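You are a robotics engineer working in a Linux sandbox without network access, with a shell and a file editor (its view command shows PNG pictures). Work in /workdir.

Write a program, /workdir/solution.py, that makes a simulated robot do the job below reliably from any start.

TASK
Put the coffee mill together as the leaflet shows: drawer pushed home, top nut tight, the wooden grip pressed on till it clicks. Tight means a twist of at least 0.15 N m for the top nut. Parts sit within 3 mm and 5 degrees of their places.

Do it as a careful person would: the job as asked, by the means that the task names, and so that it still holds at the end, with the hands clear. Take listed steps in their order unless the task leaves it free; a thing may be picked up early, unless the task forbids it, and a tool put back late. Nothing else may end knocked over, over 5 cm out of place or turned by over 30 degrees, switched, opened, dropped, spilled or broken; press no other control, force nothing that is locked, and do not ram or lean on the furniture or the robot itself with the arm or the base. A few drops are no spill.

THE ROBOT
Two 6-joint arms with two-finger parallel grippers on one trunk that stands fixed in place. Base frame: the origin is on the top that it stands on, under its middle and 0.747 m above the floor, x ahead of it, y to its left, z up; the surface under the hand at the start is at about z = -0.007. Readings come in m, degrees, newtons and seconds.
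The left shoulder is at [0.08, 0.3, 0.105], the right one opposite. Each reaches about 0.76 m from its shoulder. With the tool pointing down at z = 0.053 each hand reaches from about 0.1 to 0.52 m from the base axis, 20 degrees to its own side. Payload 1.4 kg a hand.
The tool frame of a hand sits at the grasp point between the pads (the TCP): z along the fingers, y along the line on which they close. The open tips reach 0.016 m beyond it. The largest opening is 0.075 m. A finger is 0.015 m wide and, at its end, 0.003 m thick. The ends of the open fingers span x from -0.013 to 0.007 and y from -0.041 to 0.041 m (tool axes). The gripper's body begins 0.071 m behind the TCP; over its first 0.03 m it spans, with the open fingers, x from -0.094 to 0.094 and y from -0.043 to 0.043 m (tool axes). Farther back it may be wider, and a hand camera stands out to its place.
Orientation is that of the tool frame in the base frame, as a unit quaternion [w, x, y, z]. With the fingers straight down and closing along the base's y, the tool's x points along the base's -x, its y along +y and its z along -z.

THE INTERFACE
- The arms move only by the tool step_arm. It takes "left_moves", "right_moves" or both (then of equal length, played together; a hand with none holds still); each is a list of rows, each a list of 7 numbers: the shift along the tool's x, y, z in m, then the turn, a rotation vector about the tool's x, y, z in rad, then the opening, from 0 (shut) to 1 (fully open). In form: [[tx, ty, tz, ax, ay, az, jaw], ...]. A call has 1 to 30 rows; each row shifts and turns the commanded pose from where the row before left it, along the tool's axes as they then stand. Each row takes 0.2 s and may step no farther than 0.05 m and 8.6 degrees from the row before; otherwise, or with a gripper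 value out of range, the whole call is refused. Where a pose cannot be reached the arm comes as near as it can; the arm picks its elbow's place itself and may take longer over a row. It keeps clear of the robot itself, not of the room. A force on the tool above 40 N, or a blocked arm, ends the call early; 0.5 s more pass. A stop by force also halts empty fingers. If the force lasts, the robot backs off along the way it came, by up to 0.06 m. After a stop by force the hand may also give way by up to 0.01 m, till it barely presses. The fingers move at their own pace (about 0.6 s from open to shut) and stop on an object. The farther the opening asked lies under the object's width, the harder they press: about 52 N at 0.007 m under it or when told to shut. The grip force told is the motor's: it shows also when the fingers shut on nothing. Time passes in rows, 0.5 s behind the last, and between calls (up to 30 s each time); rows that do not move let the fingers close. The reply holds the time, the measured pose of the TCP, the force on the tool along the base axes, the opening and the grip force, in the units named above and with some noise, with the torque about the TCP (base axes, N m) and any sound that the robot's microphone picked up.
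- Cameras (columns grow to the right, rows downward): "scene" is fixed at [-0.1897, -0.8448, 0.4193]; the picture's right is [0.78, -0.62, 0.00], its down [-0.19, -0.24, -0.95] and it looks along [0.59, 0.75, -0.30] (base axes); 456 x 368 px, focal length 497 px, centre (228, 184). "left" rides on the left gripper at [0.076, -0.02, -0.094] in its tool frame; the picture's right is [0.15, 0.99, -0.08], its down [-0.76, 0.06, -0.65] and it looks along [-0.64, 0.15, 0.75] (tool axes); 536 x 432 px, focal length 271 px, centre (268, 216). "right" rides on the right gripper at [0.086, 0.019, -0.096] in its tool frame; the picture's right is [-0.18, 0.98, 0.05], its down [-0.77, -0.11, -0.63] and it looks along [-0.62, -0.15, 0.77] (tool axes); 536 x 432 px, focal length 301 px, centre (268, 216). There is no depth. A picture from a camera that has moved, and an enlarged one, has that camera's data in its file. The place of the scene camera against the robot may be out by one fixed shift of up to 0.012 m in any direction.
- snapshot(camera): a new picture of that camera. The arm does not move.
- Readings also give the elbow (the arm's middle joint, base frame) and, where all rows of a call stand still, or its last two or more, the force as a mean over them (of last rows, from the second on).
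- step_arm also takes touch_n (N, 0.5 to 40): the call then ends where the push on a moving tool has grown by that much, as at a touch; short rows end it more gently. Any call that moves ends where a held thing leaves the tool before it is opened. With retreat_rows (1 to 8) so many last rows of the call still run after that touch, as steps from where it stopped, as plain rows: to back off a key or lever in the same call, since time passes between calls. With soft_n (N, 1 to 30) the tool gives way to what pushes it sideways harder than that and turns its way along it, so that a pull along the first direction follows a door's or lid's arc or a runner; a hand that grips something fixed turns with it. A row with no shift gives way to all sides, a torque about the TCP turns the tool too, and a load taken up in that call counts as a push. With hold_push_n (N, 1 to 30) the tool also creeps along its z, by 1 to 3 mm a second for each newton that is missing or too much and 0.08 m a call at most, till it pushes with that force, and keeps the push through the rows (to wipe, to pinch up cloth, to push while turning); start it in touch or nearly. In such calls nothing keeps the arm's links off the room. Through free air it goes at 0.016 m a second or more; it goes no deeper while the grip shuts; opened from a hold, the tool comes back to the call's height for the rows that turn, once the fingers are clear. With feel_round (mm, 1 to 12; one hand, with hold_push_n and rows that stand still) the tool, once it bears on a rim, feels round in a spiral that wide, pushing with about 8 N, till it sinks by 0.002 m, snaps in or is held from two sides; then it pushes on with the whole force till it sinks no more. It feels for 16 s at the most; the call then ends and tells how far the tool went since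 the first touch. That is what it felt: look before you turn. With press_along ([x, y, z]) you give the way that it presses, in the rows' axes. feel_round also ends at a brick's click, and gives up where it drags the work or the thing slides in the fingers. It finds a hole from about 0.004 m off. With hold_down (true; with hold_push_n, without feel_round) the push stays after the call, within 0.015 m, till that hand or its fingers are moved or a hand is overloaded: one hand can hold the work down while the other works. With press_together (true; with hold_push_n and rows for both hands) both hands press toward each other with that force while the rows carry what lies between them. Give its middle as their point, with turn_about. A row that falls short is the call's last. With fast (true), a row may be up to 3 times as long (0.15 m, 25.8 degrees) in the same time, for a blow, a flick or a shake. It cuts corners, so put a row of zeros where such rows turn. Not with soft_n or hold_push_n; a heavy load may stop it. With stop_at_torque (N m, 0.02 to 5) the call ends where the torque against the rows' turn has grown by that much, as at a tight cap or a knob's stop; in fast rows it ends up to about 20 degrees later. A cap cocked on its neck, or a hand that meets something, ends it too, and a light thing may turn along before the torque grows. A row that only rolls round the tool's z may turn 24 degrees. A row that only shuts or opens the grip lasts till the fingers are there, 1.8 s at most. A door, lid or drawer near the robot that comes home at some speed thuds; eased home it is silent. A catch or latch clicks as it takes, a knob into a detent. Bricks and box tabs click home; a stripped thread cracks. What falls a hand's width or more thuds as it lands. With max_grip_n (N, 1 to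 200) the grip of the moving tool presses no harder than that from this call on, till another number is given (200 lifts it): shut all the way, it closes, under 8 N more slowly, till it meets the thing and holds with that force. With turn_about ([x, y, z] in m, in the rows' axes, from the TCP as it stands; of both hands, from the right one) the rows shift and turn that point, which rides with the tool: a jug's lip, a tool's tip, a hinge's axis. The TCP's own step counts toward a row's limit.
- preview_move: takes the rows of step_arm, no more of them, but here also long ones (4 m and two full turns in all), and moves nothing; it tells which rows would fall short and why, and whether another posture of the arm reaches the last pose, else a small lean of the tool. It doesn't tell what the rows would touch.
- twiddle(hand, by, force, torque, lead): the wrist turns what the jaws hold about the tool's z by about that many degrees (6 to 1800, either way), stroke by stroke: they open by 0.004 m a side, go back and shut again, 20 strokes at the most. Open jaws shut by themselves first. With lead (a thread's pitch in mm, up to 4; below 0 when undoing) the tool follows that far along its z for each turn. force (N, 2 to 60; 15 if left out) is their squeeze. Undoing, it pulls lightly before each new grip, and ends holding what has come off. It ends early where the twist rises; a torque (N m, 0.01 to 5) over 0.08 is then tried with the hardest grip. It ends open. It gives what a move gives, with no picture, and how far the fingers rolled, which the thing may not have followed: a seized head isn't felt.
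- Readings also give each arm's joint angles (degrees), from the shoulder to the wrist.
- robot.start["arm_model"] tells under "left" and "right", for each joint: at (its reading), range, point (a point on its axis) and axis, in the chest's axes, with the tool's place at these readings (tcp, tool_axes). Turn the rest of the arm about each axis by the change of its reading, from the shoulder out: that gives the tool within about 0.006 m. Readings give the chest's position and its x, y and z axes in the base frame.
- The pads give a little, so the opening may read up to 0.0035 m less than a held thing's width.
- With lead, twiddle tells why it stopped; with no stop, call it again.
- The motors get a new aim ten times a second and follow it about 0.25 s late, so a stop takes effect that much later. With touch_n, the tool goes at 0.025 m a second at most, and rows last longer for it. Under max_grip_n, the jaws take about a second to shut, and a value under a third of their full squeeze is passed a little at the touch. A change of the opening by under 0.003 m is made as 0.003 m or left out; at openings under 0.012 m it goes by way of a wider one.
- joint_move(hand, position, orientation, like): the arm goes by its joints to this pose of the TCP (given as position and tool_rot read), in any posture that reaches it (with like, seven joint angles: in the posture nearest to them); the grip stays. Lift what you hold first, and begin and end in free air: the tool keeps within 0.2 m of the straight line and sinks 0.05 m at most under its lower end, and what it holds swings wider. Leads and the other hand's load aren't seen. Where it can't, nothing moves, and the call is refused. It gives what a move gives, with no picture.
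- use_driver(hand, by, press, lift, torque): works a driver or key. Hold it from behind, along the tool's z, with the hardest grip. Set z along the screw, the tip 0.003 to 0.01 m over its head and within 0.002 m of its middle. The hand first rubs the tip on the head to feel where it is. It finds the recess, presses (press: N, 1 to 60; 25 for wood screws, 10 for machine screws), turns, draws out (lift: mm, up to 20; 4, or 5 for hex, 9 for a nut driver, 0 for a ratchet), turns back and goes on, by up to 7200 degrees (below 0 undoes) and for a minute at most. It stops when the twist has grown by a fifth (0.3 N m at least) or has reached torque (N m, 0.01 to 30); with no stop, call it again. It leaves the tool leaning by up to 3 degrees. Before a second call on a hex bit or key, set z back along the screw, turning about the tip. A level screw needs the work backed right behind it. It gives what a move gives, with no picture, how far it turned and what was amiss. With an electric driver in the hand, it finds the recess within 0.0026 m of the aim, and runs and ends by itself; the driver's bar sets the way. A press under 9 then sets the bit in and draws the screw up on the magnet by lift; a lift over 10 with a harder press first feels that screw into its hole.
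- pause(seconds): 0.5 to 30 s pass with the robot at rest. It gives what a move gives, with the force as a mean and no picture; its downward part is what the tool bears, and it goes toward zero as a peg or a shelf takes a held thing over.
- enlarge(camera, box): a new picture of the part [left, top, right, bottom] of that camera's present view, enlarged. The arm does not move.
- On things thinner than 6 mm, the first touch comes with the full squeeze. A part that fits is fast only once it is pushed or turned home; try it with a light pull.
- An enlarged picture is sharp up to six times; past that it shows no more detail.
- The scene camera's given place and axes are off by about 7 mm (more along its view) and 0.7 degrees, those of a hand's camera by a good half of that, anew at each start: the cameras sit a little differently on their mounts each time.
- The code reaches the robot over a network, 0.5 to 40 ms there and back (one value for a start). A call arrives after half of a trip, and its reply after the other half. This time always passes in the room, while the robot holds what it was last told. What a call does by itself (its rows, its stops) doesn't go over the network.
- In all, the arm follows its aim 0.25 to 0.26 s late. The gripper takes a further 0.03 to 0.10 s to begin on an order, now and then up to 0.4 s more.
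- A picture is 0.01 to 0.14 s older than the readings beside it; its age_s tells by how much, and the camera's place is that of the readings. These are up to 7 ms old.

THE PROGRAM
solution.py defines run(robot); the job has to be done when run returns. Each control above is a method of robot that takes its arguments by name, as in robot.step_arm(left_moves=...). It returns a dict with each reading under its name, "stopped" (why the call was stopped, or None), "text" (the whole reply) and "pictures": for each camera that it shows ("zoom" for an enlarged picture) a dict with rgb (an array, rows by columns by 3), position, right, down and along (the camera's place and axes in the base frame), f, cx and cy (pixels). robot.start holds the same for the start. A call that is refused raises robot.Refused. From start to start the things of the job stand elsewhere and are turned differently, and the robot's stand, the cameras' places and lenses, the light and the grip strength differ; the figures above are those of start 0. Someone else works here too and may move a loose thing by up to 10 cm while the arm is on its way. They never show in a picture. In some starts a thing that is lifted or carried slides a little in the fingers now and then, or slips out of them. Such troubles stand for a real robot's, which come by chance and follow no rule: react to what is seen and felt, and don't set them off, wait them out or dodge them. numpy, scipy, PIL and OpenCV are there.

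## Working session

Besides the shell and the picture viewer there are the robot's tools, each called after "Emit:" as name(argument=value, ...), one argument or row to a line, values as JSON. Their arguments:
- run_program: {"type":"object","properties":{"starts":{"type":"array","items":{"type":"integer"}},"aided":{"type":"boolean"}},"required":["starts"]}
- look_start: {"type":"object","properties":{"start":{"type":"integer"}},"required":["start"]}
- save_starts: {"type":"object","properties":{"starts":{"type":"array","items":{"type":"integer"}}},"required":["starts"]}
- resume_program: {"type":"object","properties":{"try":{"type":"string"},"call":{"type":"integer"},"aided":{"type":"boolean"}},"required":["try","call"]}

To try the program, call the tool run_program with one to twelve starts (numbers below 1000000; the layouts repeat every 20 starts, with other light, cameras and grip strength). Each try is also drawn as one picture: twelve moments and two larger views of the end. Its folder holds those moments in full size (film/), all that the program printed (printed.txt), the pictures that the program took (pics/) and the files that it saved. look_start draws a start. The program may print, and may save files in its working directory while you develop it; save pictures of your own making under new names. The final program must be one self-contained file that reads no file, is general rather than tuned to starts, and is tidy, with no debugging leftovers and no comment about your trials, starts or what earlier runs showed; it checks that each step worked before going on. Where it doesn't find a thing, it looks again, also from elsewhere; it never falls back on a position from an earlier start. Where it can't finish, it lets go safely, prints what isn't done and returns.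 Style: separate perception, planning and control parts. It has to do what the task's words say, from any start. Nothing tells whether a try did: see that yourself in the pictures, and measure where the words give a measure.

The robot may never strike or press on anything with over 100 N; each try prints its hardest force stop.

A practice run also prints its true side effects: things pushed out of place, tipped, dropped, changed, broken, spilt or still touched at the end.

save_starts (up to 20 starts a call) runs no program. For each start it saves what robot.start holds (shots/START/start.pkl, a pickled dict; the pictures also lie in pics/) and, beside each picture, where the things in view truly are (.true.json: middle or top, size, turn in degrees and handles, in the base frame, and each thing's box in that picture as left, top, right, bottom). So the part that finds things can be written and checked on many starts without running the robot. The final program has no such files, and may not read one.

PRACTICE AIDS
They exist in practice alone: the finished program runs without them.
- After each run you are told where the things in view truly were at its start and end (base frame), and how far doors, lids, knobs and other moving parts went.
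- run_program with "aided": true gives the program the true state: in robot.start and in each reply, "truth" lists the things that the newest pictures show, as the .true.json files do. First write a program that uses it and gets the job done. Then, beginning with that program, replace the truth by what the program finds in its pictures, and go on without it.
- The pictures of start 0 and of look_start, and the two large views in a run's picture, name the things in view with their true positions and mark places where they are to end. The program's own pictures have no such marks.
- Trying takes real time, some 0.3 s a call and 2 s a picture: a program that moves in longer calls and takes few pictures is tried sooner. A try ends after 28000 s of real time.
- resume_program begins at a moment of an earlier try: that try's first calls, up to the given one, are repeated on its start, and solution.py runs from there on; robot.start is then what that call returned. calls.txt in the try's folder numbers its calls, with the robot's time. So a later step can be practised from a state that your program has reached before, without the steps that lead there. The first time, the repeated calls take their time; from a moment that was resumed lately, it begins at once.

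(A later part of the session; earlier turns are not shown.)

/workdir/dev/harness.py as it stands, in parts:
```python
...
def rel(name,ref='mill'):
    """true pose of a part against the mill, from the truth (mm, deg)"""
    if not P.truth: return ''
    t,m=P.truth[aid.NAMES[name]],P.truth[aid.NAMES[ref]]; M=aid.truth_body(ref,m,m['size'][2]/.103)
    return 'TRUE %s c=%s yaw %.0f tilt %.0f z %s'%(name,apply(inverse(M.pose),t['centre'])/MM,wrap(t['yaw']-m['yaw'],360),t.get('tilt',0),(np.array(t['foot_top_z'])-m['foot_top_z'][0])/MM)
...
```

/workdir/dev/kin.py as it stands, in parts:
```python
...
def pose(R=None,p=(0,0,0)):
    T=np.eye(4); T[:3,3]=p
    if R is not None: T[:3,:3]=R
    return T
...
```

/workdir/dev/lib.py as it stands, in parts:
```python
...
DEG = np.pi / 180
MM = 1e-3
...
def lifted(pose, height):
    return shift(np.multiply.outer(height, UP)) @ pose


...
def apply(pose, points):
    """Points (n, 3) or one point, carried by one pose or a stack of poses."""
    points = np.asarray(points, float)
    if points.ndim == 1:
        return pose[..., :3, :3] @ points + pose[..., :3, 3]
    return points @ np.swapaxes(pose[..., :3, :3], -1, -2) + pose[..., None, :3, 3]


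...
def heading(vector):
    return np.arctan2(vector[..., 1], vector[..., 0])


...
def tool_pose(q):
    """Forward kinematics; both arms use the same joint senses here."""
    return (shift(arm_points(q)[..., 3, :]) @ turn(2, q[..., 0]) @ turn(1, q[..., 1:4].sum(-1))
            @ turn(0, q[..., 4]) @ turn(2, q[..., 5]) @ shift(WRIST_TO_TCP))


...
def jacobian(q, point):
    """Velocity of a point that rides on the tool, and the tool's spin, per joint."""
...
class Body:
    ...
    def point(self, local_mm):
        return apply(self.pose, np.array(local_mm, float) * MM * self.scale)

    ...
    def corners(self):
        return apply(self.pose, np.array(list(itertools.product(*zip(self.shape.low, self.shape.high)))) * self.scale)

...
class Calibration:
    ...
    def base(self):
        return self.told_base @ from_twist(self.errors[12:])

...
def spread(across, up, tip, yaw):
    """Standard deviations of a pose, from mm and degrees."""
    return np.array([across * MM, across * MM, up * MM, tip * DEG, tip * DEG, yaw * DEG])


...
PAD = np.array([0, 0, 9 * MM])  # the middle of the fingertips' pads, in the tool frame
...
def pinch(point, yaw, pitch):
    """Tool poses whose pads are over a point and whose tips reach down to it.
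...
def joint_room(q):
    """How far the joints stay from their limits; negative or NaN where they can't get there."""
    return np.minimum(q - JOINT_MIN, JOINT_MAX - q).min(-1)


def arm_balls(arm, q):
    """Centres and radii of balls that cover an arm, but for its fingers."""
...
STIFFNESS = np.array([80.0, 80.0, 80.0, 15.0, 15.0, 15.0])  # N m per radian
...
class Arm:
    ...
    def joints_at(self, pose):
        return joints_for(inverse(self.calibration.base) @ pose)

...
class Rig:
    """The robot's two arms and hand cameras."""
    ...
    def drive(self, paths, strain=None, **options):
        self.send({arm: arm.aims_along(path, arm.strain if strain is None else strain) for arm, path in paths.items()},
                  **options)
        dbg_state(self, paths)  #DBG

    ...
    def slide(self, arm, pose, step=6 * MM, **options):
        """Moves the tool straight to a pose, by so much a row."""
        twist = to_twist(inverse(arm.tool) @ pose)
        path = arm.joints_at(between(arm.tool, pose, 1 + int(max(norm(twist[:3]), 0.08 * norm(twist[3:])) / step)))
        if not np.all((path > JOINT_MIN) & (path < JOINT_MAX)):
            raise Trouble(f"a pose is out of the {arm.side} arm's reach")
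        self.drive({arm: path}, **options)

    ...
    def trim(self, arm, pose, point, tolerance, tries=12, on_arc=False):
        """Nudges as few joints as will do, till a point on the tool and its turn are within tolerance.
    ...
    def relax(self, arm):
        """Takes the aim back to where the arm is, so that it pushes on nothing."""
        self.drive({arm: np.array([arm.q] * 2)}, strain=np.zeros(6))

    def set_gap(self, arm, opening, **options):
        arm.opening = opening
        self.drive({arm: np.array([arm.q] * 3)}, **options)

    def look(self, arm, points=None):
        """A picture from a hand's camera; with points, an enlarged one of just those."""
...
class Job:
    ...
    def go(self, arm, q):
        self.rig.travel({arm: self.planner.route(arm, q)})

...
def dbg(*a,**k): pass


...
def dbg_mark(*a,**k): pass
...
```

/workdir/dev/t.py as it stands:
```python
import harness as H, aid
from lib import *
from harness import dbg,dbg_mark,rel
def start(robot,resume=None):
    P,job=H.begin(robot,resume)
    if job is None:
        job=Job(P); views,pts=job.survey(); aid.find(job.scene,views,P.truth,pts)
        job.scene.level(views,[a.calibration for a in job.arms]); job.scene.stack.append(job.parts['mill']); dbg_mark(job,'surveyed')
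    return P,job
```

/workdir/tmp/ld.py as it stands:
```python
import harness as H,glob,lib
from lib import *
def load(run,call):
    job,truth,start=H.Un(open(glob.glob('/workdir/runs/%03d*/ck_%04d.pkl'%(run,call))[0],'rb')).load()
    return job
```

Emit:
resume_program(
  try="023_start6",
  call=408,
  aided=true,
)

```text
start 6: the program ran to its end; ended at 582 s after 48 calls; force stops 0; side effects: none; picture: runs/024_start6/film.png
truly, at the start (base frame, m): mill body middle [0.405, -0.061, 0.05], turned 104.0 degrees; mill drawer middle [0.291, 0.072, 0.016], turned 104.0 degrees; burr shaft middle [0.437, -0.176, 0.074], turned -90.0 degrees; ring burr middle [0.29, -0.121, 0.009], turned 105.0 degrees; copper hopper middle [0.425, 0.227, 0.029], turned 52.0 degrees; hopper lid middle [0.427, 0.08, 0.01], turned -22.0 degrees; thrust collar middle [0.228, -0.128, 0.004], turned -95.0 degrees; crank middle [0.354, -0.302, 0.013], turned -141.0 degrees; top nut middle [0.199, -0.227, 0.008], turned 174.0 degrees; crank grip middle [0.128, -0.162, 0.011], turned -174.0 degrees; tube cap middle [0.397, 0.321, 0.007], turned -55.0 degrees; tube cap middle [0.301, 0.371, 0.007], turned -130.0 degrees; burr holder middle [0.437, -0.176, 0.011], turned -82.0 degrees; tube cap middle [0.394, 0.44, 0.007], turned -88.0 degrees; tube cap middle [0.329, 0.438, 0.007], turned -88.0 degrees; tube cap middle [0.469, 0.464, 0.007], turned -58.0 degrees
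truly, at the end (base frame, m): mill body middle [0.272, 0.002, 0.05], turned -180.0 degrees; burr shaft middle [0.272, 0.003, 0.128], turned -156.0 degrees; copper hopper middle [0.271, 0.003, 0.119], turned -59.0 degrees; hopper lid middle [0.271, 0.003, 0.154], turned 44.0 degrees; thrust collar middle [0.272, 0.003, 0.171], turned 159.0 degrees; crank middle [0.276, 0.044, 0.187], turned 84.0 degrees; top nut middle [0.272, 0.004, 0.203], turned -2.0 degrees; burr holder middle [0.434, -0.176, 0.011], turned -82.0 degrees; leaflet middle [0.627, -0.018, 0.123], turned -88.0 degrees; tube cap middle [0.397, 0.321, 0.007], turned -55.0 degrees; tube cap middle [0.301, 0.371, 0.007], turned -130.0 degrees; tube cap middle [0.217, 0.402, 0.007], turned -45.0 degrees
```

```bash
cd /workdir && ./lg 024 0 'trim|viewp' | cut -c1-170 | awk 'NR<22 || /TRUE|TEXT|torque/'
```

```text
409 l at [261.7 11.6 239.] miss [-2.1 2.4 2.6] dq [-.1 -1. .6 -.2 .1 .7] F [-1.4 4. -2.3] gap 40.7
410 l at [263.5 10.7 216.7] miss [-.4 1.5 .2] dq [0 -.3 .2 .1 -.3 0] F [3.4 -4.3 4.3] gap 40.7
411 l at [260.7 3.4 217.1] miss [-1.2 -2.3 .6] dq [-.4 -1. 1.4 -2. .3 2.3] F [-.9 6.3 -6.2] gap 40.7
412 l at [260.9 6.8 217.3] miss [-.6 .9 .1] dq [0 -.1 0 .3 0 -.3] F [1.8 -2.6 3.2] gap 40.7
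413 l at [261. 7.1 216.6] miss [.1 .2 -.7] dq [-.1 0 .2 -.1 -.2 0] F [1.6 -4.4 3.2] gap 25.7
414 l at [264.5 10.3 216.4] miss [.7 1.1 -.1] dq [0 -.3 .4 -.3 -.9 -1.7] F [1.6 -4.9 3.9] gap 23.1
414 torque [7. 4. 10]
415 l at [268. 10.6 215.8] miss [.2 .8 -.7] dq [0 -.6 .9 -1.1 -.6 -2.] F [-5.9 2.6 .2] gap 23.1
415 torque [-2. -9. 10]
416 l at [266.9 10.4 216.4] miss [-1.1 -.1 .6] dq [-.1 .1 -.2 .5 .3 1.2] F [4.1 -3.4 5.3] gap 23.1
417 l at [267.3 10.3 216.2] miss [.4 -.1 -.3] dq [0 0 0 -.1 -.1 0] F [2.2 -1.4 .6] gap 41.1
418 TRUE nut c=[2. 1. 204.5] yaw -132 tilt 1 z [195. 213.] TRUE crank c=[30 -28. 188.5] yaw -46 tilt 6 z [169. 207.] [.272, .002, .05]
419 l at [261.5 2.4 217.9] miss [-.4 -3.4 1.4] dq [-.3 -.5 .5 -1.5 .4 2.4] F [-.9 5.6 -4.6] gap 41.1
420 l at [262.1 7.1 216.1] miss [.3 1.3 -.4] dq [0 -.1 .2 .1 -.4 -.2] F [1.9 -1.6 3.6] gap 41.1
423 l at [261.7 5.7 216.2] miss [-.1 -.1 0] dq [0 0 0 0 0 0] F [1.8 -2.5 1.4] gap 26.3
424 l at [263.3 10 215.9] miss [-.6 .8 -.5] dq [-.3 -.5 .7 -.5 -1.1 -1.9] F [.6 -3.7 2.5] gap 23.0
424 torque [11. 4. 7.]
425 l at [267.7 10.7 215.3] miss [0 .9 -1.2] dq [-.1 -.6 1. -1. -.6 -2.1] F [-5.3 2.4 -6.5] gap 23.0
425 torque [4. -6. 7.]
426 l at [266.5 10.6 216.] miss [-1.3 -.1 .7] dq [-.1 0 -.1 .4 .4 1.1] F [5.3 -4.7 5.8] gap 23.0
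427 l at [266.6 10.5 213.8] miss [.1 -.1 -2.2] dq [0 .1 .4 -.2 0 0] F [1.8 -2.1 1.] gap 41.0
428 TRUE nut c=[1. 0 204.5] yaw 125 tilt 0 z [195. 213.] TRUE crank c=[-34. -21. 188.5] yaw -149 tilt 5 z [170 207.] [.272, .002, .05]
432 torque [10 6. 8.]
433 torque [4. -6. 6.]
436 TRUE nut c=[1. 2. 204.5] yaw 24 tilt 1 z [194. 213.] TRUE crank c=[-13. 39.9 188.5] yaw 110 tilt 6 z [169. 207.] [.272, .002, .05]
444 torque [12. 8. 9.]
445 torque [8. 1. 8.]
448 TRUE nut c=[3. 1. 204.5] yaw -78 tilt 1 z [194. 213.] TRUE crank c=[43. 6.9 188.5] yaw 8 tilt 7 z [168. 207.] [.272, .002, .05]
452 torque [6. -1. 6.]
453 torque [-5. -6. 5.]
456 TRUE nut c=[0 -1. 204.5] yaw 178 tilt 0 z [195. 213.] TRUE crank c=[-4. -41. 188.5] yaw -96 tilt 6 z [169. 207.] [.272, .002, .05]
```

```bash
cd /workdir && cat > tmp/n2.py <<'EOF'
import sys; sys.path.insert(0,'tmp')
from ld import *
job=load(23,408); nut=job.parts['nut']; mill=job.parts['mill']
arm,oth=job.arms
back=heading(arm.calibration.base[:3,3]-nut.pose[:3,3]); ob=heading(oth.calibration.base[:3,3]-nut.pose[:3,3])
y=np.linspace(-52,52,7)*DEG
q=arm.joints_at(pinch(nut.point((0,0,5)),back+y,np.full(len(y),30*DEG)))
c,r=arm_balls(arm,q); r=np.tile(r,len(q)); c=c.reshape(-1,3)
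print(back/DEG,ob/DEG)
for p in (30,45,60,75):
  for off in (-20,0,20):
    a=ob+np.arange(-60,91,15)*DEG
    pts=nut.pose[:3,3]*[1,1,0]+np.c_[.07*np.cos(a),.07*np.sin(a),0*a+.17]
    qq=oth.joints_at(pinch(pts,a+off*DEG,0*a+p*DEG)); c2,r2=arm_balls(oth,qq)
    d=(cdist(c2.reshape(-1,3),c)-r).min(1).reshape(len(a),-1)-r2
    print(p,off,'room',(joint_room(qq)/DEG).round(),'clear',(d.min(1)/MM).round())
EOF
./py tmp/n2.py | sed 's/\. / /g; s/  */ /g'
```

```text
124.77897281699452 -124.64727970039753
30 -20 room [-9 3 13 22 28 30 29 24 16 6 -7.] clear [-55 -42 -42 -58 -58 -78 -52 -43 -43 -39 -39.]
30 0 room [ 4 15 23 28 30 28 23 14 4 -9 -24.] clear [-38 -38 -52 -52 -74 -64 -42 -40 -39 -41 -42.]
30 20 room [ 17 24 29 30 27 22 13 2 -10 -24 nan] clear [-38 -49 -59 -62 -75 -45 -39 -41 -42 -43 nan]
45 -20 room [-16 3 20 35 44 47 46 39 28 11 -9.] clear [-36 -29 -28 -28 -27 -32 -27 -24 -24 -20 -20.]
45 0 room [ 7 24 37 45 47 45 37 23 6 -14 -37.] clear [-30 -31 -31 -25 -29 -24 -22 -19 -19 -18 -18.]
45 20 room [ 28 40 46 47 44 35 20 1 -17 -37 nan] clear [-33 -29 -30 -28 -31 -25 -23 -21 -21 -23 nan]
60 -20 room [-27 -2 27 41 42 40 42 44 32 14 -16.] clear [-35 -32 -29 -23 -5 -5 -4 2 3 3 3.]
60 0 room [ 5 32 43 42 40 42 41 30 4 -24 nan] clear [-31 -33 -34 -11 -1 1 7 7 6 6 nan]
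60 20 room [ 34 46 43 40 42 39 26 -4 -29 -55 nan] clear [-34 -30 -23 -6 1 3 3 4 3 2 nan]
75 -20 room [-43 -17 15 27 26 24 26 33 17 9 -34.] clear [-37 -33 -29 -26 6 21 22 28 33 33 32.]
75 0 room [ -6 16 30 26 24 26 28 14 -10 -42 nan] clear [-36 -36 -29 -1 25 28 36 36 36 36 nan]
75 20 room [ 19 34 26 24 26 25 13 -21 -45 nan nan] clear [-31 -25 -8 21 27 32 33 33 32 nan nan]
```

```bash
cd /workdir && cat > solution.py <<'EOF'
import sys; sys.path.insert(0,'/workdir/dev')
from t import *
def run(robot):
    P,job=start(robot,(23,408)); rig=job.rig; nut=job.parts['nut']; arm,oth=job.arms
    back=heading(arm.calibration.base[:3,3]-nut.pose[:3,3]); a=heading(oth.calibration.base[:3,3]-nut.pose[:3,3])+25*DEG
    post=lambda r: pinch(nut.pose[:3,3]*[1,1,0]+[r*np.cos(a),r*np.sin(a),.172],a-5*DEG,75*DEG)
    def tool(y): return pinch(nut.point((0,0,5)),back+np.asarray(y)*DEG,np.full(np.shape(y),30*DEG))
    arm.opening=41*MM
    rig.slide(arm,lifted(tool(0),20*MM)); rig.slide(arm,tool(0))
    job.go(oth,oth.joints_at(post(.11))); rig.slide(oth,post(.066))
    y0=0
    for k in range(10):
        rig.drive({arm:arm.joints_at(tool(np.linspace(y0,52,2+int((52-y0)/8))[1:]))})
        T=tool(52); rig.trim(arm,T,apply(T,PAD),spread(1,1.2,1.5,3))
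        arm.opening=0; rig.drive({arm:np.array([arm.q]*5)},max_grip_n=15)
        rig.drive({arm:arm.joints_at(tool(np.linspace(52,-52,15)[1:]))}); dbg('torque',np.array(rig.reply['left_wrist_torque'])*100,rig.reply['right_ft_force'],rig.reply['left_gripper_force'])
        rig.relax(arm); rig.set_gap(arm,41*MM); y0=-52
        v=rig.look(oth,np.vstack([nut.corners(),job.parts['collar'].corners()]))
        dbg(rel('nut'),rel('crank'),P.truth['mill body']['centre'])
    dbg_mark(job,'strokes')
EOF
```

```text
(no output)
```

Emit:
resume_program(
  try="023_start6",
  call=408,
  aided=true,
)

```text
start 6: the program ran to its end; ended at 698 s after 136 calls; force stops 0; side effects: cm crank is still touched; picture: runs/025_start6/film.png
truly, at the start (base frame, m): mill body middle [0.405, -0.061, 0.05], turned 104.0 degrees; mill drawer middle [0.291, 0.072, 0.016], turned 104.0 degrees; burr shaft middle [0.437, -0.176, 0.074], turned -90.0 degrees; ring burr middle [0.29, -0.121, 0.009], turned 105.0 degrees; copper hopper middle [0.425, 0.227, 0.029], turned 52.0 degrees; hopper lid middle [0.427, 0.08, 0.01], turned -22.0 degrees; thrust collar middle [0.228, -0.128, 0.004], turned -95.0 degrees; crank middle [0.354, -0.302, 0.013], turned -141.0 degrees; top nut middle [0.199, -0.227, 0.008], turned 174.0 degrees; crank grip middle [0.128, -0.162, 0.011], turned -174.0 degrees; tube cap middle [0.397, 0.321, 0.007], turned -55.0 degrees; tube cap middle [0.301, 0.371, 0.007], turned -130.0 degrees; burr holder middle [0.437, -0.176, 0.011], turned -82.0 degrees; tube cap middle [0.394, 0.44, 0.007], turned -88.0 degrees; tube cap middle [0.329, 0.438, 0.007], turned -88.0 degrees; tube cap middle [0.469, 0.464, 0.007], turned -58.0 degrees
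truly, at the end (base frame, m): mill body middle [0.272, 0.002, 0.05], turned -180.0 degrees; burr shaft middle [0.272, 0.002, 0.128], turned 26.0 degrees; copper hopper middle [0.271, 0.002, 0.119], turned -58.0 degrees; hopper lid middle [0.271, 0.002, 0.154], turned 45.0 degrees; thrust collar middle [0.271, 0.002, 0.171], turned 166.0 degrees; crank middle [0.273, -0.04, 0.189], turned -88.0 degrees; top nut middle [0.271, 0.001, 0.201], turned -129.0 degrees; crank grip middle [0.128, -0.162, 0.011], turned -174.0 degrees; burr holder middle [0.434, -0.176, 0.011], turned -82.0 degrees; leaflet middle [0.627, -0.018, 0.123], turned -88.0 degrees; tube cap middle [0.217, 0.402, 0.007], turned -45.0 degrees
```

```bash
cd /workdir && ./lg 025 0 'trim|viewp' | cut -c1-170 | awk 'NR<8 || /TRUE|TEXT|torque/'
```

```text
409 l at [262.7 12. 238.3] miss [-1.2 2.8 1.8] dq [.1 -.9 .7 -.2 .2 .7] F [-1.1 4.2 -3.5] gap 40.7
410 l at [262.2 10 215.2] miss [-1.7 .8 -1.3] dq [-.2 -.5 .8 -.4 -.2 0] F [4.6 -4.4 3.7] gap 40.7
411 r at [243.2 -110.2 178.1] miss [-2.5 1.2 -3.6] dq [.6 -.6 1.1 -.8 .6 .8] F [.2 1.3 2.8] gap .0
412 r at [255.3 -69.4 182.5] miss [2.2 -1.4 .7] dq [-.4 .3 -.6 .7 .1 0] F [-2.4 -3.4 -3.1] gap .0
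413 l at [261. 2.7 217.3] miss [-.9 -3.1 .9] dq [-.4 -.6 .8 -1.6 .2 2.2] F [-.9 6.1 -5.5] gap 40.7
414 l at [261.2 7.4 217.2] miss [-.4 1.5 0] dq [0 0 0 .4 -.2 -.2] F [2. -3.1 3.5] gap 40.7
418 l at [261.8 5.8 216.8] miss [.1 .1 0] dq [0 0 0 0 -.1 0] F [2.4 -4.3 2.9] gap 23.1
419 torque [4. -2. 5.] [-1.6, -1.6, -3.8] 14.60
422 TRUE nut c=[2. 1. 204.5] yaw -131 tilt 1 z [195. 213.] TRUE crank c=[31. -28. 188.5] yaw -45 tilt 6 z [169. 207.] [.272, .002, .05]
426 torque [4. -5. 12.] [-2.9, -3.5, -3.4] 13.60
429 TRUE nut c=[1. 0 204.5] yaw 126 tilt 0 z [195. 213.] TRUE crank c=[-34. -22. 188.5] yaw -148 tilt 6 z [169. 207.] [.272, .002, .05]
436 torque [2. -5. 10] [-1.3, -2.8, -3.2] 14.60
439 TRUE nut c=[2. 2. 204.5] yaw 25 tilt 1 z [195. 213.] TRUE crank c=[-13. 39.9 188.5] yaw 111 tilt 6 z [169. 207.] [.272, .002, .05]
454 torque [2. 5. 9.] [-3.7, -3.3, -3.6] 14.50
457 TRUE nut c=[2. 2. 204.5] yaw -75 tilt 1 z [194. 213.] TRUE crank c=[0 43. 188.5] yaw 92 tilt 6 z [169. 207.] [.272, .002, .05]
465 torque [6. -4. 10] [-2.2, -3.0, -3.0] 12.30
468 TRUE nut c=[0 2. 203.5] yaw -176 tilt 1 z [194. 213.] TRUE crank c=[0 42. 188.5] yaw 91 tilt 6 z [168. 207.] [.272, .002, .05]
477 torque [3. 3. 6.] [-3.0, -1.8, -3.4] 13.00
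480 TRUE nut c=[1. 2. 203.5] yaw 83 tilt 1 z [194. 212.] TRUE crank c=[0 43. 188.5] yaw 92 tilt 6 z [170 207.] [.272, .002, .05]
487 torque [3. 4. 7.] [-3.2, -3.1, -2.5] 15.30
490 TRUE nut c=[1. 2. 203.5] yaw -15 tilt 1 z [194. 212.] TRUE crank c=[0 43. 188.5] yaw 92 tilt 6 z [169. 207.] [.272, .002, .05]
505 torque [10 1. 10] [-2.6, -3.1, -3.3] 13.30
508 TRUE nut c=[1. 2. 203.5] yaw -112 tilt 1 z [193. 212.] TRUE crank c=[0 43. 188.5] yaw 92 tilt 6 z [169. 207.] [.272, .002, .05]
523 torque [2. 1. 10] [-3.0, -2.3, -2.3] 14.10
526 TRUE nut c=[1. 3. 202.5] yaw 150 tilt 1 z [193. 212.] TRUE crank c=[0 43. 188.5] yaw 92 tilt 6 z [169. 207.] [.272, .002, .05]
541 torque [0 -11. 7.] [-2.4, -2.5, -3.2] 14.30
544 TRUE nut c=[1. 2. 202.5] yaw 51 tilt 1 z [193. 211.] TRUE crank c=[-1. 43. 190.5] yaw 92 tilt 4 z [173. 207.] [.272, .002, .05]
```

```bash
cd /workdir && awk '$1>=490 && $1<=506' runs/025_start6/log.txt | sed -E 's/  */ /g; s/\[ /[/g; s/ \]/]/g' | cut -c1-150; awk '$1>=281 && $1<=286' runs/022_start6/log.txt | sed -E 's/  */ /g; s/\[ /[/g; s/ \]/]/g' | cut -c1-150;  awk '$1>=254 && $1<=265' runs/022_start6/log.txt | sed -E 's/  */ /g; s/\[ /[/g; s/ \]/]/g' | cut -c1-150
```

```text
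490 633s TRUE nut c=[1. 2. 203.5] yaw -15 tilt 1 z [194. 212.] TRUE crank c=[0. 43. 188.5] yaw 92 tilt 6 z [169. 207.] [0.272, 0.002, 0.05]
491 637s l at [260.5 1.3 215.7] miss [-1.4 -4.4 -0.8] dq [-0.6 -0.7 1.4 -2.2 0.2 2.1] F [-1.8 6. -5.2] gap 41.2
491 637s trim 0 [1.3 4.7 0.7 0.4 0.7 2.5]
492 638s l at [261.6 7.3 214.4] miss [-0.2 1.6 -1.4] dq [0. 0.1 0.2 0.3 -0.2 -0.1] F [2.3 -4.2 4.7] gap 41.2
492 638s trim 1 [0.2 -1.7 2. -0.6 1.2 -0.1]
493 638s pulse [0. -0. -4.5 0. 2.1 -2.5] [-0.1 0.1 1.9 -6.2 -0. -3.5] [5.7 2.2 15. -0.4 11.5 3.9]
493 638s trim 2 [-0.7 0.5 2.5 -0. 1.3 -0.4]
494 639s pulse [0. -4.3 -0. 0. 2.1 3.5] [-0.5 -11.4 9.7 -6.3 2.5 4.3] [5.7 2.2 15. -0.4 13.7 2.3]
494 639s trim 3 [1.1 -1. 0.3 0.6 1.5 0.1]
495 640s pulse [0. 0. 0. -4.3 0. 8.3] [-0.5 0. 7.6 -11.9 0. 9.3] [5.7 -0.3 15. -0.4 3.8 1.9]
495 640s trim 4 [-0.1 1.1 3.1 0.5 1.7 0.9]
496 641s l at [262.5 5.6 216.3] miss [0.9 -0.1 -0.1] dq [-0.1 -0.8 1.3 -1.3 -0.5 -0.2] F [-1.1 6.6 -5.1] gap 41.2
496 641s trim 5 [-0.8 0.1 0.1 0.1 1.8 -1.]
497 642s pulse [0. 0. -0. 0. 3.8 8.6] [-1.3 0.8 2.9 -0.4 1.5 5.] [5.7 -0.3 15. -2. 13.5 1.4]
497 642s trim 6 [0.4 0. 2. -0.4 1.5 -0.4]
498 643s l at [259.8 4.9 213.4] miss [-2.2 -0.9 -3.] dq [-0.7 -0.1 0.8 -0.4 -0.6 -0.1] F [0.2 -2.2 1.4] gap 41.2
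498 643s trim 7 [2. 1. 3. -0.4 0.5 1.5]
499 644s pulse [0. -3.8 0. 0. -8.9 -13.2] [-0.1 -6.6 9.7 -6.6 -7. -9.9] [5.7 -0.3 15. -2. 3.8 3.4]
499 644s trim 8 [0.8 -0.3 2.9 0.1 1.2 0.4]
500 645s pulse [0. 0. -5.4 0. 0. 11.1] [-0.2 -0. 2.3 -7.9 -0.3 9.7] [5.7 -1.7 15. -2. 4.8 2.9]
500 645s trim 9 [-0.5 1.4 3.3 0.1 1.5 1.2]
501 646s pulse [0. -0. -8.2 9.4 0. -2.5] [-0.7 0.3 -0.1 1.9 0. -3.8] [5.7 -1.7 15. 15. 4.8 4.9]
501 646s trim 10 [0.2 1.4 3.6 0.1 1.4 1.]
502 647s pulse [0. -5.6 0. 0. -2. 1.7] [-1. -3.7 1.1 -1.4 -4.1 1.9] [5.7 -1.7 15. -2. 4.8 3.6]
502 647s trim 11 [-0.2 0.6 1.6 0.2 1.9 1.1]
503 648s pulse [6.5 -3.8 0. 0. 13.1 0.] [0.6 -2.7 1.7 -1.6 11.7 0.3] [12.3 -0.7 15. -2. 14.7 4.3]
504 649s l at [259.2 4.8 214.2] miss [0. 0.9 -0.6] dq [0. -0. 0.1 0.1 -0.2 -0.1] F [2.5 -4.4 5.3] gap 23.3
505 653s l at [267.1 11.1 213.6] miss [-0.7 1.3 -2.8] dq [-0.4 -1.3 2.3 -2.2 -1.4 -2.8] F [-4.1 3.7 -4.7] gap 23.1
505 653s torque [10. 1. 10.] [-2.6, -3.1, -3.3] 13.30
506 654s l at [266.8 10.8 214.1] miss [-0.3 -0.3 0.4] dq [0. 0. -0.1 0.1 0.2 0.6] F [4.4 -3.6 4.9] gap 23.1
281 375s l at [425.7 89.4 33.2] miss [3.5 -0.9 4.] dq [0.1 -0.1 -0.8 0.3 -0. 0.4] F [3.4 -0.4 1.4] gap 40.7
281 375s trim 1 [-3.5 0.8 -4.1 0.5 0.9 0.2]
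282 376s pulse [0. 5.9 0. 5.8 1.8 -1.5] [0. 5.5 -3.1 9.1 0.5 -1.] [5.7 4.3 6. 6.9 4.4 6.3]
282 376s trim 2 [-0.6 -0.3 -1.6 0. -0.3 0.1]
283 377s pulse [0. 2.3 0. 0. 1.3 0.] [0. -0.1 0.2 -0.1 3.9 0.9] [5.7 4.5 6. 11.7 6.6 6.5]
283 377s trim 3 [-0.1 0.7 -1.9 0.4 -0.4 0.2]
284 378s pulse [0. 2.3 0. 0. -2.6 0.] [-0.5 2.2 -7. 3.3 -0.9 3.1] [5.7 6.7 6. 11.7 8.8 6.5]
284 378s trim 4 [-2. 1.6 -3.3 0.4 -0.1 0.5]
285 379s pulse [0. -0. 7.2 -3.9 -2.6 -4.2] [0.1 -0.2 -1. -2.1 -1.9 -0.8] [5.7 9.7 6. 11.7 9.6 6.5]
285 379s trim 5 [-3.5 1.6 -3.7 0.4 0.3 0.5]
286 380s pulse [0. 0. 7.8 0. 0. 0.] [-0.1 0.1 -0.2 2.8 -0.1 0.] [5.7 9.7 8.2 12.6 10. 8.7]
286 380s trim 6 [-2.5 1.2 -3.7 0.3 0. 0.5]
254 342s pulse [0. 4. 0. 3.7 0. 1.3] [-0. 5.4 -0.2 6.1 0.2 2.8] [5.7 5.6 6. 8.1 8.8 7.5]
254 342s trim 1 [0.5 -0.8 0.2 -1.6 -1.1 0.5]
255 343s pulse [0. 0. 0. -2.1 0. 0.] [-0.1 -0.1 -0. -0.3 -0.2 -0.4] [5.7 9.7 6. 1.8 8.8 6.9]
255 343s trim 2 [0.4 -0.7 0. -1.5 -1.1 0.4]
256 344s pulse [0. 0. 0. -1.8 0. 0.] [0.3 -0. 0. -0.1 0.3 0.4] [5.7 9.7 6. 4. 8.8 6.9]
256 344s trim 3 [0.3 -0.7 0. -1.5 -1.1 0.4]
257 345s pulse [0. -0. 0. -2. 0. -1.9] [0. 0.1 -0.1 0.1 -0. -0.8] [5.7 9.7 6. 6.2 8.8 6.9]
257 345s trim 4 [0.4 -0.7 0.1 -1.5 -1.1 0.4]
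258 346s pulse [0. -0. 0. -2. 0. -1.2] [-0.1 -0.1 0.1 0.1 -0.1 -1.3] [5.7 9.7 6. 8.4 8.8 7.4]
258 346s trim 5 [0.6 -0.8 0.1 -1.5 -1.2 0.3]
259 347s pulse [0. 0. 0. -2.2 0. 0.] [0. -0.2 0.1 -1.8 -0.1 0.] [5.7 9.7 6. 10.6 8.8 7.4]
259 347s trim 6 [0.1 -0.1 -0.3 -1.3 -1.1 0.3]
260 348s pulse [0. 0. 0. 0. 0. 0.8] [-0.1 -0.3 0.3 -0.3 -0.2 1.9] [5.7 9.7 6. 10.7 8.8 6.7]
260 348s trim 7 [-0.1 -0. -0.4 -1.4 -0.9 0.4]
261 349s pulse [0. 0. 0. 0. 0. -1.2] [0.1 0.4 -0.4 0.3 -0. -1.] [5.7 9.7 6. 10.7 8.8 7.4]
261 349s trim 8 [-0. -0. -0.3 -1.4 -1. 0.3]
262 350s pulse [0. 0. 0. 0. 0. -0.5] [-0.1 -0.1 0.1 -0.1 0.1 -1.9] [5.7 9.7 6. 10.7 8.8 7.5]
262 350s trim 9 [0.3 -0. -0.2 -1.3 -1.1 0.2]
263 351s pulse [0. 0. 0. 0. 0. 1.9] [0.4 0.1 0. 0.1 0.3 3.] [5.7 9.7 6. 10.7 8.8 6.2]
263 351s trim 10 [-0.2 -0.1 -0.2 -1.4 -1. 0.4]
264 352s pulse [0. 0. 0. 0. 0. -1.6] [-0.3 -0.1 -0. -0.1 -0.1 -0.7] [5.7 9.7 6. 10.7 8.8 6.8]
264 352s trim 11 [-0. 0. -0.3 -1.3 -1. 0.4]
265 353s pulse [0. 0. 0. 0. 0. -0.4] [0. 0.1 -0.3 0.5 -0.2 -2.2] [5.7 9.7 6. 10.7 8.8 7.2]
```

```bash
cd /workdir && cat > solution.py <<'EOF'
import sys; sys.path.insert(0,'/workdir/dev')
from t import *
import pickle
def run(robot):
    P,job=start(robot,(25,544)); rig=job.rig; nut=job.parts['nut']; arm,oth=job.arms
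    rec=[]; old=Rig.send
    def send(s,aims,**k):
        old(s,aims,**k); rec.append((P.n,arm.aim.copy(),arm.read.copy(),np.r_[s.reply['left_ft_force'],s.reply['left_wrist_torque']],arm.gap,np.array(aims.get(arm,[]))))
    Rig.send=send
    back=heading(arm.calibration.base[:3,3]-nut.pose[:3,3])
    def tool(y): return pinch(nut.point((0,0,5)),back+np.asarray(y)*DEG,np.full(np.shape(y),30*DEG))
    y0=-52; nut.pose=lifted(nut.pose,-2*MM)
    for k in range(20):
        rig.drive({arm:arm.joints_at(tool(np.linspace(y0,52,2+int((52-y0)/8))[1:]))})
        T=tool(52); rig.trim(arm,T,apply(T,PAD),spread(1.5,2,2,3),tries=3)
        arm.opening=0; rig.drive({arm:np.array([arm.q]*5)},max_grip_n=15)
        rig.drive({arm:arm.joints_at(tool(np.linspace(52,-52,15)[1:]))}); dbg('torque',np.array(rig.reply['left_wrist_torque'])*100,rig.reply['right_ft_force'],rig.reply['left_gripper_force'])
        tq=rig.reply['left_wrist_torque'][2]
        rig.relax(arm); rig.set_gap(arm,41*MM); nut.pose=lifted(nut.pose,-.27*MM*(k<15))
        v=rig.look(oth,np.vstack([nut.corners(),job.parts['collar'].corners()]))
        dbg(rel('nut'),rel('crank'),P.truth['mill body']['centre'])
        if k>8: dbg_mark(job,'strokes')
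        if tq>.25: break
    pickle.dump(rec,open('rec.pkl','wb'))
EOF
```

```text
(no output)
```

Emit:
resume_program(
  try="025_start6",
  call=544,
  aided=true,
)

```text
start 6: the program ran to its end; ended at 961 s after 177 calls; force stops 0; side effects: none; picture: runs/026_start6/film.png
truly, at the start (base frame, m): mill body middle [0.405, -0.061, 0.05], turned 104.0 degrees; mill drawer middle [0.291, 0.072, 0.016], turned 104.0 degrees; burr shaft middle [0.437, -0.176, 0.074], turned -90.0 degrees; ring burr middle [0.29, -0.121, 0.009], turned 105.0 degrees; copper hopper middle [0.425, 0.227, 0.029], turned 52.0 degrees; hopper lid middle [0.427, 0.08, 0.01], turned -22.0 degrees; thrust collar middle [0.228, -0.128, 0.004], turned -95.0 degrees; crank middle [0.354, -0.302, 0.013], turned -141.0 degrees; top nut middle [0.199, -0.227, 0.008], turned 174.0 degrees; crank grip middle [0.128, -0.162, 0.011], turned -174.0 degrees; tube cap middle [0.397, 0.321, 0.007], turned -55.0 degrees; tube cap middle [0.301, 0.371, 0.007], turned -130.0 degrees; burr holder middle [0.437, -0.176, 0.011], turned -82.0 degrees; tube cap middle [0.394, 0.44, 0.007], turned -88.0 degrees; tube cap middle [0.329, 0.438, 0.007], turned -88.0 degrees; tube cap middle [0.469, 0.464, 0.007], turned -58.0 degrees
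truly, at the end (base frame, m): mill body middle [0.272, 0.002, 0.05], turned -180.0 degrees; burr shaft middle [0.272, 0.002, 0.128], turned 18.0 degrees; copper hopper middle [0.272, 0.002, 0.119], turned -58.0 degrees; hopper lid middle [0.273, 0.002, 0.154], turned 45.0 degrees; thrust collar middle [0.273, 0.002, 0.171], turned 164.0 degrees; crank middle [0.272, -0.039, 0.189], turned -90.0 degrees; top nut middle [0.272, 0.001, 0.197], turned -146.0 degrees; crank grip middle [0.128, -0.162, 0.011], turned -174.0 degrees; burr holder middle [0.434, -0.176, 0.011], turned -82.0 degrees; leaflet middle [0.627, -0.018, 0.123], turned -88.0 degrees; tube cap middle [0.397, 0.321, 0.007], turned -55.0 degrees; tube cap middle [0.217, 0.402, 0.007], turned -45.0 degrees
```

```bash
cd /workdir && ./lg 026 0 'trim|viewp' | cut -c1-170 | awk '/TRUE|TEXT|torque/' | sed 's/TRUE //g; s/\[.272.*//'; cat > tmp/a1.py <<'EOF'
import pickle,harness
from lib import *
rec=pickle.load(open('runs/026_start6/rec.pkl','rb'))
L=[];T=[]
for n,aim,read,w,gap,aims in rec:
    tau=-jacobian(read,tool_pose(read)[:3,3]).T@w
    L.append((aim-read)/DEG);T.append(tau)
L,T=np.array(L),np.array(T)
for k in range(18): print(rec[k][0],len(rec[k][5]),L[k],T[k]/STIFFNESS/DEG,L[k]-T[k]/STIFFNESS/DEG,'J4 %.0f'%(rec[k][2][3]/DEG))
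for j in range(6):
    c=np.polyfit(T[:,j],L[:,j],1); print(j,'Kp %.0f off %.2f res %.2f'%(1/c[0]/DEG,c[1],(L[:,j]-np.polyval(c,T[:,j])).std()))
EOF
./py tmp/a1.py | sed -E 's/  */ /g; s/\[ /[/g; s/ \]/]/g'
```

```text
550 torque [-1. -8. 10] [-2.4, -1.7, -3.1] 14.90
553 nut c=[1. 2. 202.5] yaw -46 tilt 1 z [192. 211.] crank c=[-1. 43. 189.5] yaw 92 tilt 4 z [171. 207.] 
559 torque [10 0 8.] [-1.3, -3.1, -3.1] 15.10
562 nut c=[1. 2. 202.5] yaw -143 tilt 1 z [192. 211.] crank c=[0 43. 188.5] yaw 92 tilt 6 z [170 207.] 
567 torque [1. -1. 11.] [-1.8, -3.0, -2.6] 11.90
570 nut c=[1. 3. 201.5] yaw 119 tilt 1 z [192. 211.] crank c=[0 43. 188.5] yaw 92 tilt 6 z [169. 207.] 
576 torque [2. -8. 9.] [-2.0, -2.6, -3.1] 14.20
579 nut c=[1. 2. 201.5] yaw 20 tilt 1 z [192. 210] crank c=[0 43. 189.5] yaw 92 tilt 5 z [171. 207.] 
585 torque [6. -1. 8.] [-2.6, -3.3, -2.5] 13.40
588 nut c=[1. 2. 201.5] yaw -77 tilt 1 z [191. 210] crank c=[0 43. 188.5] yaw 92 tilt 6 z [169. 207.] 
594 torque [6. -3. 9.] [-2.1, -2.3, -2.7] 12.10
597 nut c=[1. 2. 200.5] yaw -177 tilt 1 z [191. 210] crank c=[0 43. 189.5] yaw 92 tilt 5 z [171. 207.] 
603 torque [0 -4. 7.] [-2.6, -2.6, -1.5] 13.70
606 nut c=[1. 2. 200.5] yaw 88 tilt 1 z [191. 210] crank c=[0 43. 189.5] yaw 92 tilt 5 z [171. 207.] 
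610 torque [1. 1. 12.] [-2.1, -2.9, -1.9] 14.50
613 nut c=[1. 3. 200.5] yaw -10 tilt 1 z [191. 209.] crank c=[0 43. 189.5] yaw 92 tilt 5 z [171. 207.] 
619 torque [6. -3. 10] [-2.3, -2.1, -3.0] 13.40
622 nut c=[1. 2. 200.5] yaw -108 tilt 1 z [190 209.] crank c=[0 43. 189.5] yaw 92 tilt 5 z [171. 207.] 
628 torque [5. -2. 12.] [-2.0, -2.3, -2.9] 13.50
631 nut c=[1. 3. 199.5] yaw 155 tilt 1 z [190 209.] crank c=[-1. 43. 189.5] yaw 92 tilt 5 z [171. 207.] 
637 torque [4. 2. 9.] [-1.8, -3.1, -2.1] 13.20
640 nut c=[1. 3. 199.5] yaw 59 tilt 1 z [190 209.] crank c=[0 43. 189.5] yaw 92 tilt 5 z [171. 207.] 
646 torque [0 -5. 8.] [-2.6, -2.1, -2.9] 14.40
649 nut c=[0 3. 199.5] yaw -39 tilt 1 z [190 208.] crank c=[-1. 43. 189.5] yaw 91 tilt 4 z [172. 206.] 
655 torque [2. -6. 7.] [-2.1, -2.6, -2.3] 11.90
658 nut c=[0 1. 199.5] yaw -139 tilt 1 z [189. 208.] crank c=[-1. 42. 190.5] yaw 92 tilt 2 z [175. 206.] 
664 torque [2. -9. 12.] [-2.0, -1.0, -2.5] 11.90
667 nut c=[1. 2. 198.5] yaw 120 tilt 1 z [189. 208.] crank c=[-1. 42. 190.5] yaw 92 tilt 2 z [174. 206.] 
673 torque [0 -5. 9.] [-2.1, -2.8, -2.3] 14.10
676 nut c=[1. 3. 198.5] yaw 20 tilt 1 z [189. 208.] crank c=[0 43. 190.5] yaw 92 tilt 2 z [174. 206.] 
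682 torque [2. -8. 9.] [-2.4, -2.1, -3.2] 13.30
685 nut c=[1. 3. 198.5] yaw -76 tilt 1 z [189. 207.] crank c=[-1. 43. 190.5] yaw 92 tilt 2 z [175. 205.] 
691 torque [4. 0 24.] [-4.5, -2.1, -2.2] 12.10
694 nut c=[-1. 1. 198.5] yaw -174 tilt 1 z [188. 207.] crank c=[-2. 41. 191.5] yaw 91 tilt 1 z [176. 205.] 
700 torque [3. 5. 20] [-2.7, -2.2, -2.0] 11.60
703 nut c=[0 1. 198.5] yaw 91 tilt 1 z [188. 207.] crank c=[-1. 41. 191.5] yaw 92 tilt 1 z [176. 205.] 
709 torque [1. 2. 17.] [-2.0, -2.7, -2.5] 15.30
712 nut c=[-1. 1. 198.5] yaw 46 tilt 1 z [188. 207.] crank c=[-2. 41. 190.5] yaw 91 tilt 1 z [176. 205.] 
718 torque [7. 5. 27.] [-2.9, -1.8, -2.3] 17.00
721 nut c=[0 2. 198.5] yaw 34 tilt 1 z [188. 207.] crank c=[0 42. 190.5] yaw 90 tilt 1 z [176. 205.] 
545 14 [0.3 1.8 -2.7 3.4 -1.1 -2.9] [-0.5 -0.6 -1.7 -7. 0.5 -1.4] [0.8 2.5 -1. 10.5 -1.6 -1.5] J4 75
546 2 [0.3 0.2 -0.9 0.2 0.8 1.] [-0.1 0.6 1.3 5. 0.7 0.8] [0.4 -0.4 -2.2 -4.9 0. 0.3] J4 75
547 2 [0.4 0. -0.7 0.5 -0.1 -0.2] [-0.1 0.3 1.1 4.7 0.3 0.5] [0.4 -0.3 -1.8 -4.2 -0.5 -0.6] J4 75
548 2 [0.3 2. -2.6 2.2 -0.5 -0.6] [-0.7 -0.6 -1.5 -6.2 0.9 -1.1] [1.1 2.5 -1.1 8.4 -1.5 0.5] J4 76
549 5 [0.1 0.1 -1. 0.7 0.2 0.1] [0.3 0.5 1.4 5.7 -0.1 0.8] [-0.2 -0.4 -2.4 -4.9 0.3 -0.6] J4 75
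550 14 [0.9 1.6 -2.9 2.9 2.1 3.4] [0.7 -1. -1.9 -6.5 -0.6 1.3] [0.2 2.6 -1. 9.4 2.7 2.2] J4 75
551 2 [0.3 -0.1 0.1 -0.2 -0.3 -0.7] [-0.3 1.1 1.8 5.2 -0.2 -0.9] [0.6 -1.2 -1.7 -5.4 -0.2 0.2] J4 76
552 3 [0.1 -0. -0.3 0.5 -0. 0.1] [-0.4 0.4 0.9 3.2 0.5 -0.5] [0.5 -0.4 -1.2 -2.7 -0.5 0.6] J4 75
554 14 [0. 1.8 -2.7 3.5 -1.2 -3.1] [-0.4 -0.6 -1.6 -6.6 0. -1.1] [0.4 2.4 -1.1 10.1 -1.3 -2.] J4 74
555 2 [0.1 -0.6 -0.7 0.8 -0.4 -0.5] [-0.1 0.2 0.9 4. 0.6 0.2] [0.3 -0.8 -1.6 -3.2 -1.1 -0.7] J4 75
556 2 [0.2 0. -0.2 0.5 -0.1 0.2] [-0.2 0.1 0.4 1.8 0.6 0.1] [0.4 -0.1 -0.6 -1.3 -0.6 0.] J4 74
557 2 [1.3 1.6 -2.3 2.4 1.5 -0.1] [-0.5 -0.7 -1.8 -7. 0.8 -1.1] [1.8 2.3 -0.6 9.4 0.6 1.] J4 76
558 5 [0.3 0. 0. -0.5 0.5 0.] [-0.1 0.6 1. 3.5 0.4 0.5] [0.4 -0.6 -1. -4. 0. -0.4] J4 76
559 14 [0.8 2.2 -3. 2.8 2.3 3.7] [0.6 -0.7 -1.8 -7.3 -0.4 1.4] [0.2 2.9 -1.2 10.1 2.7 2.3] J4 75
560 2 [0.2 0.4 -0.5 0.4 -0.2 -0.5] [-0.6 0.9 1.6 5. 0.5 -0.8] [0.9 -0.6 -2.1 -4.6 -0.7 0.3] J4 75
561 3 [0. 0. -0.7 0.7 -0. 0.1] [-0.5 -0.2 0.3 2.2 0.9 -0.2] [0.5 0.2 -1. -1.5 -0.9 0.3] J4 74
563 14 [0.3 1.9 -2.8 3.3 -1.3 -2.7] [-0.5 -0.9 -1.6 -5.4 0.5 -1.1] [0.8 2.8 -1.1 8.7 -1.8 -1.6] J4 75
564 2 [0. 0.2 -0.7 -0. 0.6 0.9] [0.1 0.5 1.3 5.1 0.3 0.8] [-0.1 -0.3 -2. -5.1 0.3 0.2] J4 75
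0 Kp 145 off 0.42 res 0.27
1 Kp -97 off 0.72 res 0.52
2 Kp 115 off -1.88 res 0.57
3 Kp -69 off 1.85 res 0.61
4 Kp -20 off 0.44 res 0.93
5 Kp 11 off 0.21 res 1.04
```

```bash
cd /workdir && cat runs/022_start6/log.txt runs/023_start6/log.txt | grep -B1 learn | grep -v '^--' | sed -E 's/  */ /g; s/\[ /[/g; s/ \]/]/g' | awk '{if ($3=="learn") print side, $0; else side=$3}' | grep '^l' | cut -c1-130; awk '$1>=386' runs/023_start6/log.txt | grep -E 'pulse|TEXT| l at' | sed -E 's/  */ /g; s/\[ /[/g; s/ \]/]/g' | cut -c1-130; awk '$1<=418' runs/025_start6/log.txt | grep -E 'pulse|TEXT' | sed -E 's/  */ /g; s/\[ /[/g; s/ \]/]/g' | cut -c1-130
```

```text
l 237 324s learn [-0.4 1.3 -0.7 -0.6 -1.2 -0.8] [-1. 1. -1. -1. -1. -1.] [10.7 8.9 9.6 10. 11.2 11.2]
l 247 338s learn [-0.6 0.8 0.7 -0. 0.7 1.] [-1. 1. 1. 1. 1. 1.] [10.6 9.2 9.4 9.9 11.4 11.4]
l 277 372s learn [0.3 1.3 0.9 0.3 1.2 1.6] [1. 1. 1. 1. 1. 1.] [10.8 9.2 9.2 9.4 11. 12.]
l 296 394s learn [-0.3 0.3 -0.8 1.7 0.7 -1.7] [-1. -1. 1. 1. 1. -1.] [10.5 9.4 9.3 8.9 11.3 12.6]
l 316 414s learn [-0. 0.3 0.3 1.7 0.7 1.3] [1. -1. 1. 1. 1. 1.] [10.2 8.9 8.8 9.4 11. 13.2]
l 347 455s learn [-0.2 -0.8 0.5 -0.3 0.5 -1.8] [1. -1. 1. -1. 1. -1.] [9.7 8.4 8.4 9.9 10.7 13.9]
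l 347 450s learn [-1. 0.4 -1.2 1.3 -1.7 -1.2] [-1. 1. -1. 1. -1. -1.] [9.7 8.4 8.4 9.9 10.7 13.9]
l 384 497s learn [-0.4 1.1 -0.1 -1.3 -1. -1.2] [-1. 1. -1. -1. -1. -1.] [10.2 8.6 8.8 10.2 11.2 14.5]
l 391 506s learn [0.6 -1.7 1.4 0.4 1. 1.3] [1. -1. 1. 1. 1. 1.] [10.1 8.4 8.4 10.7 11.2 15.]
386 498s pulse [0. 8.5 0. 0. -4. -6.] [0.3 9.4 0.2 -1.3 -8.6 -9.] [5.7 9.5 6. 12.1 9.1 10.8]
387 500s l at [195.4 -222. 22.] miss [0. -0.1 -2.3] dq [-0.1 1. -1.4 1. -0.1 0.3] F [0.6 -11. 1.5] gap 41.2
388 501s l at [194.8 -221.6 18.5] miss [-0.6 0.4 -3.5] dq [0. 0. 0.7 -0.6 0.2 0.1] F [-1.3 8.3 -0.5] gap 22.7
389 502s l at [194.4 -222.2 48.5] miss [-0.4 -0.6 -0.] dq [-0. -0.1 0.2 -0.3 0. -0.1] F [-1.4 10.7 -2.9] gap 22.7
391 506s l at [264.8 8.6 228.4] miss [-0.2 -1.6 -2.6] dq [-0.2 0.9 -0.6 0.6 -0.1 -0.4] F [2.5 -4.3 3.2] gap 22.7
394 508s l at [264.4 10.9 221.] miss [-1.6 -0.3 -2.1] dq [-0.2 0.2 0.2 0.1 0.1 0.4] F [1.6 -5.2 3.3] gap 22.7
395 508s pulse [0. -2.9 0. -3.1 -5.3 -4.9] [0. -8.9 0.7 -8. -6.3 -5.4] [5.7 9.7 6. 12.1 6.8 9.3]
396 510s pulse [0. 5.6 0. 4.2 0. 0.] [-0.1 4. 0.3 5.6 0.5 -0.1] [5.7 9.1 6. 4.8 6.3 9.1]
399 511s pulse [0. 5.7 0. 2.7 0. 1.1] [-0.3 0.4 2.8 0.6 0.5 2.9] [5.7 9.9 6. 4.2 6.3 2.2]
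400 512s pulse [0. 3.4 -0. 0. 0. 1.8] [0.5 0.8 1.8 0.1 -0.3 2.] [5.7 12.1 6. 9.7 6.3 1.3]
401 513s pulse [0. -0. 0. -2.3 0. -4.2] [-0.6 -0.5 5. -6.2 -0.9 -4.9] [5.7 7.2 6. 9.7 6.3 9.1]
402 514s l at [266.4 10.4 212.9] miss [-0.3 0.6 2.1] dq [0.1 -0.4 0.1 -0.1 0.1 0.] F [-2.3 1.4 0.8] gap 22.7
403 515s l at [264. 11.7 212.5] miss [-0.4 0.3 10.8] dq [-0.1 -1.5 -0.2 -0.4 -0.1 -0.] F [4.4 -1.5 7.9] gap 22.7
404 516s l at [264.3 11.5 212.9] miss [0.3 -0.1 0.5] dq [0. -0.1 -0. -0.1 -0. 0.] F [3.7 -2.2 4.8] gap 22.7
405 517s l at [264.3 11.5 212.9] miss [0. 0. 0.] dq [0. 0. 0. 0. 0. 0.] F [2.7 -2.5 4.] gap 36.7
406 519s l at [263. 13.2 246.6] miss [-1.3 1.6 1.6] dq [-0. -1.2 1.2 -0.9 -0. 0.2] F [-2.3 4.3 -5.1] gap 36.7
415 532s pulse [5.9 0. 0. -5.9 14.3 11.] [1.6 -0.2 0.8 -9.3 8.6 9.9] [6. 7.2 6. 7.8 5.6 1.3]
416 533s pulse [0. -0. 0. 4.2 -3.5 -5.1] [0. -0. 0.1 0.1 -3.1 -3.7] [5.7 7.2 6. 6.4 6.3 8.7]
417 534s pulse [0. 0. 0. 3.8 0. 0.] [0.2 0.2 0.2 3.2 0.5 0.7] [5.7 7.2 6. 8.6 6.5 9.5]
```

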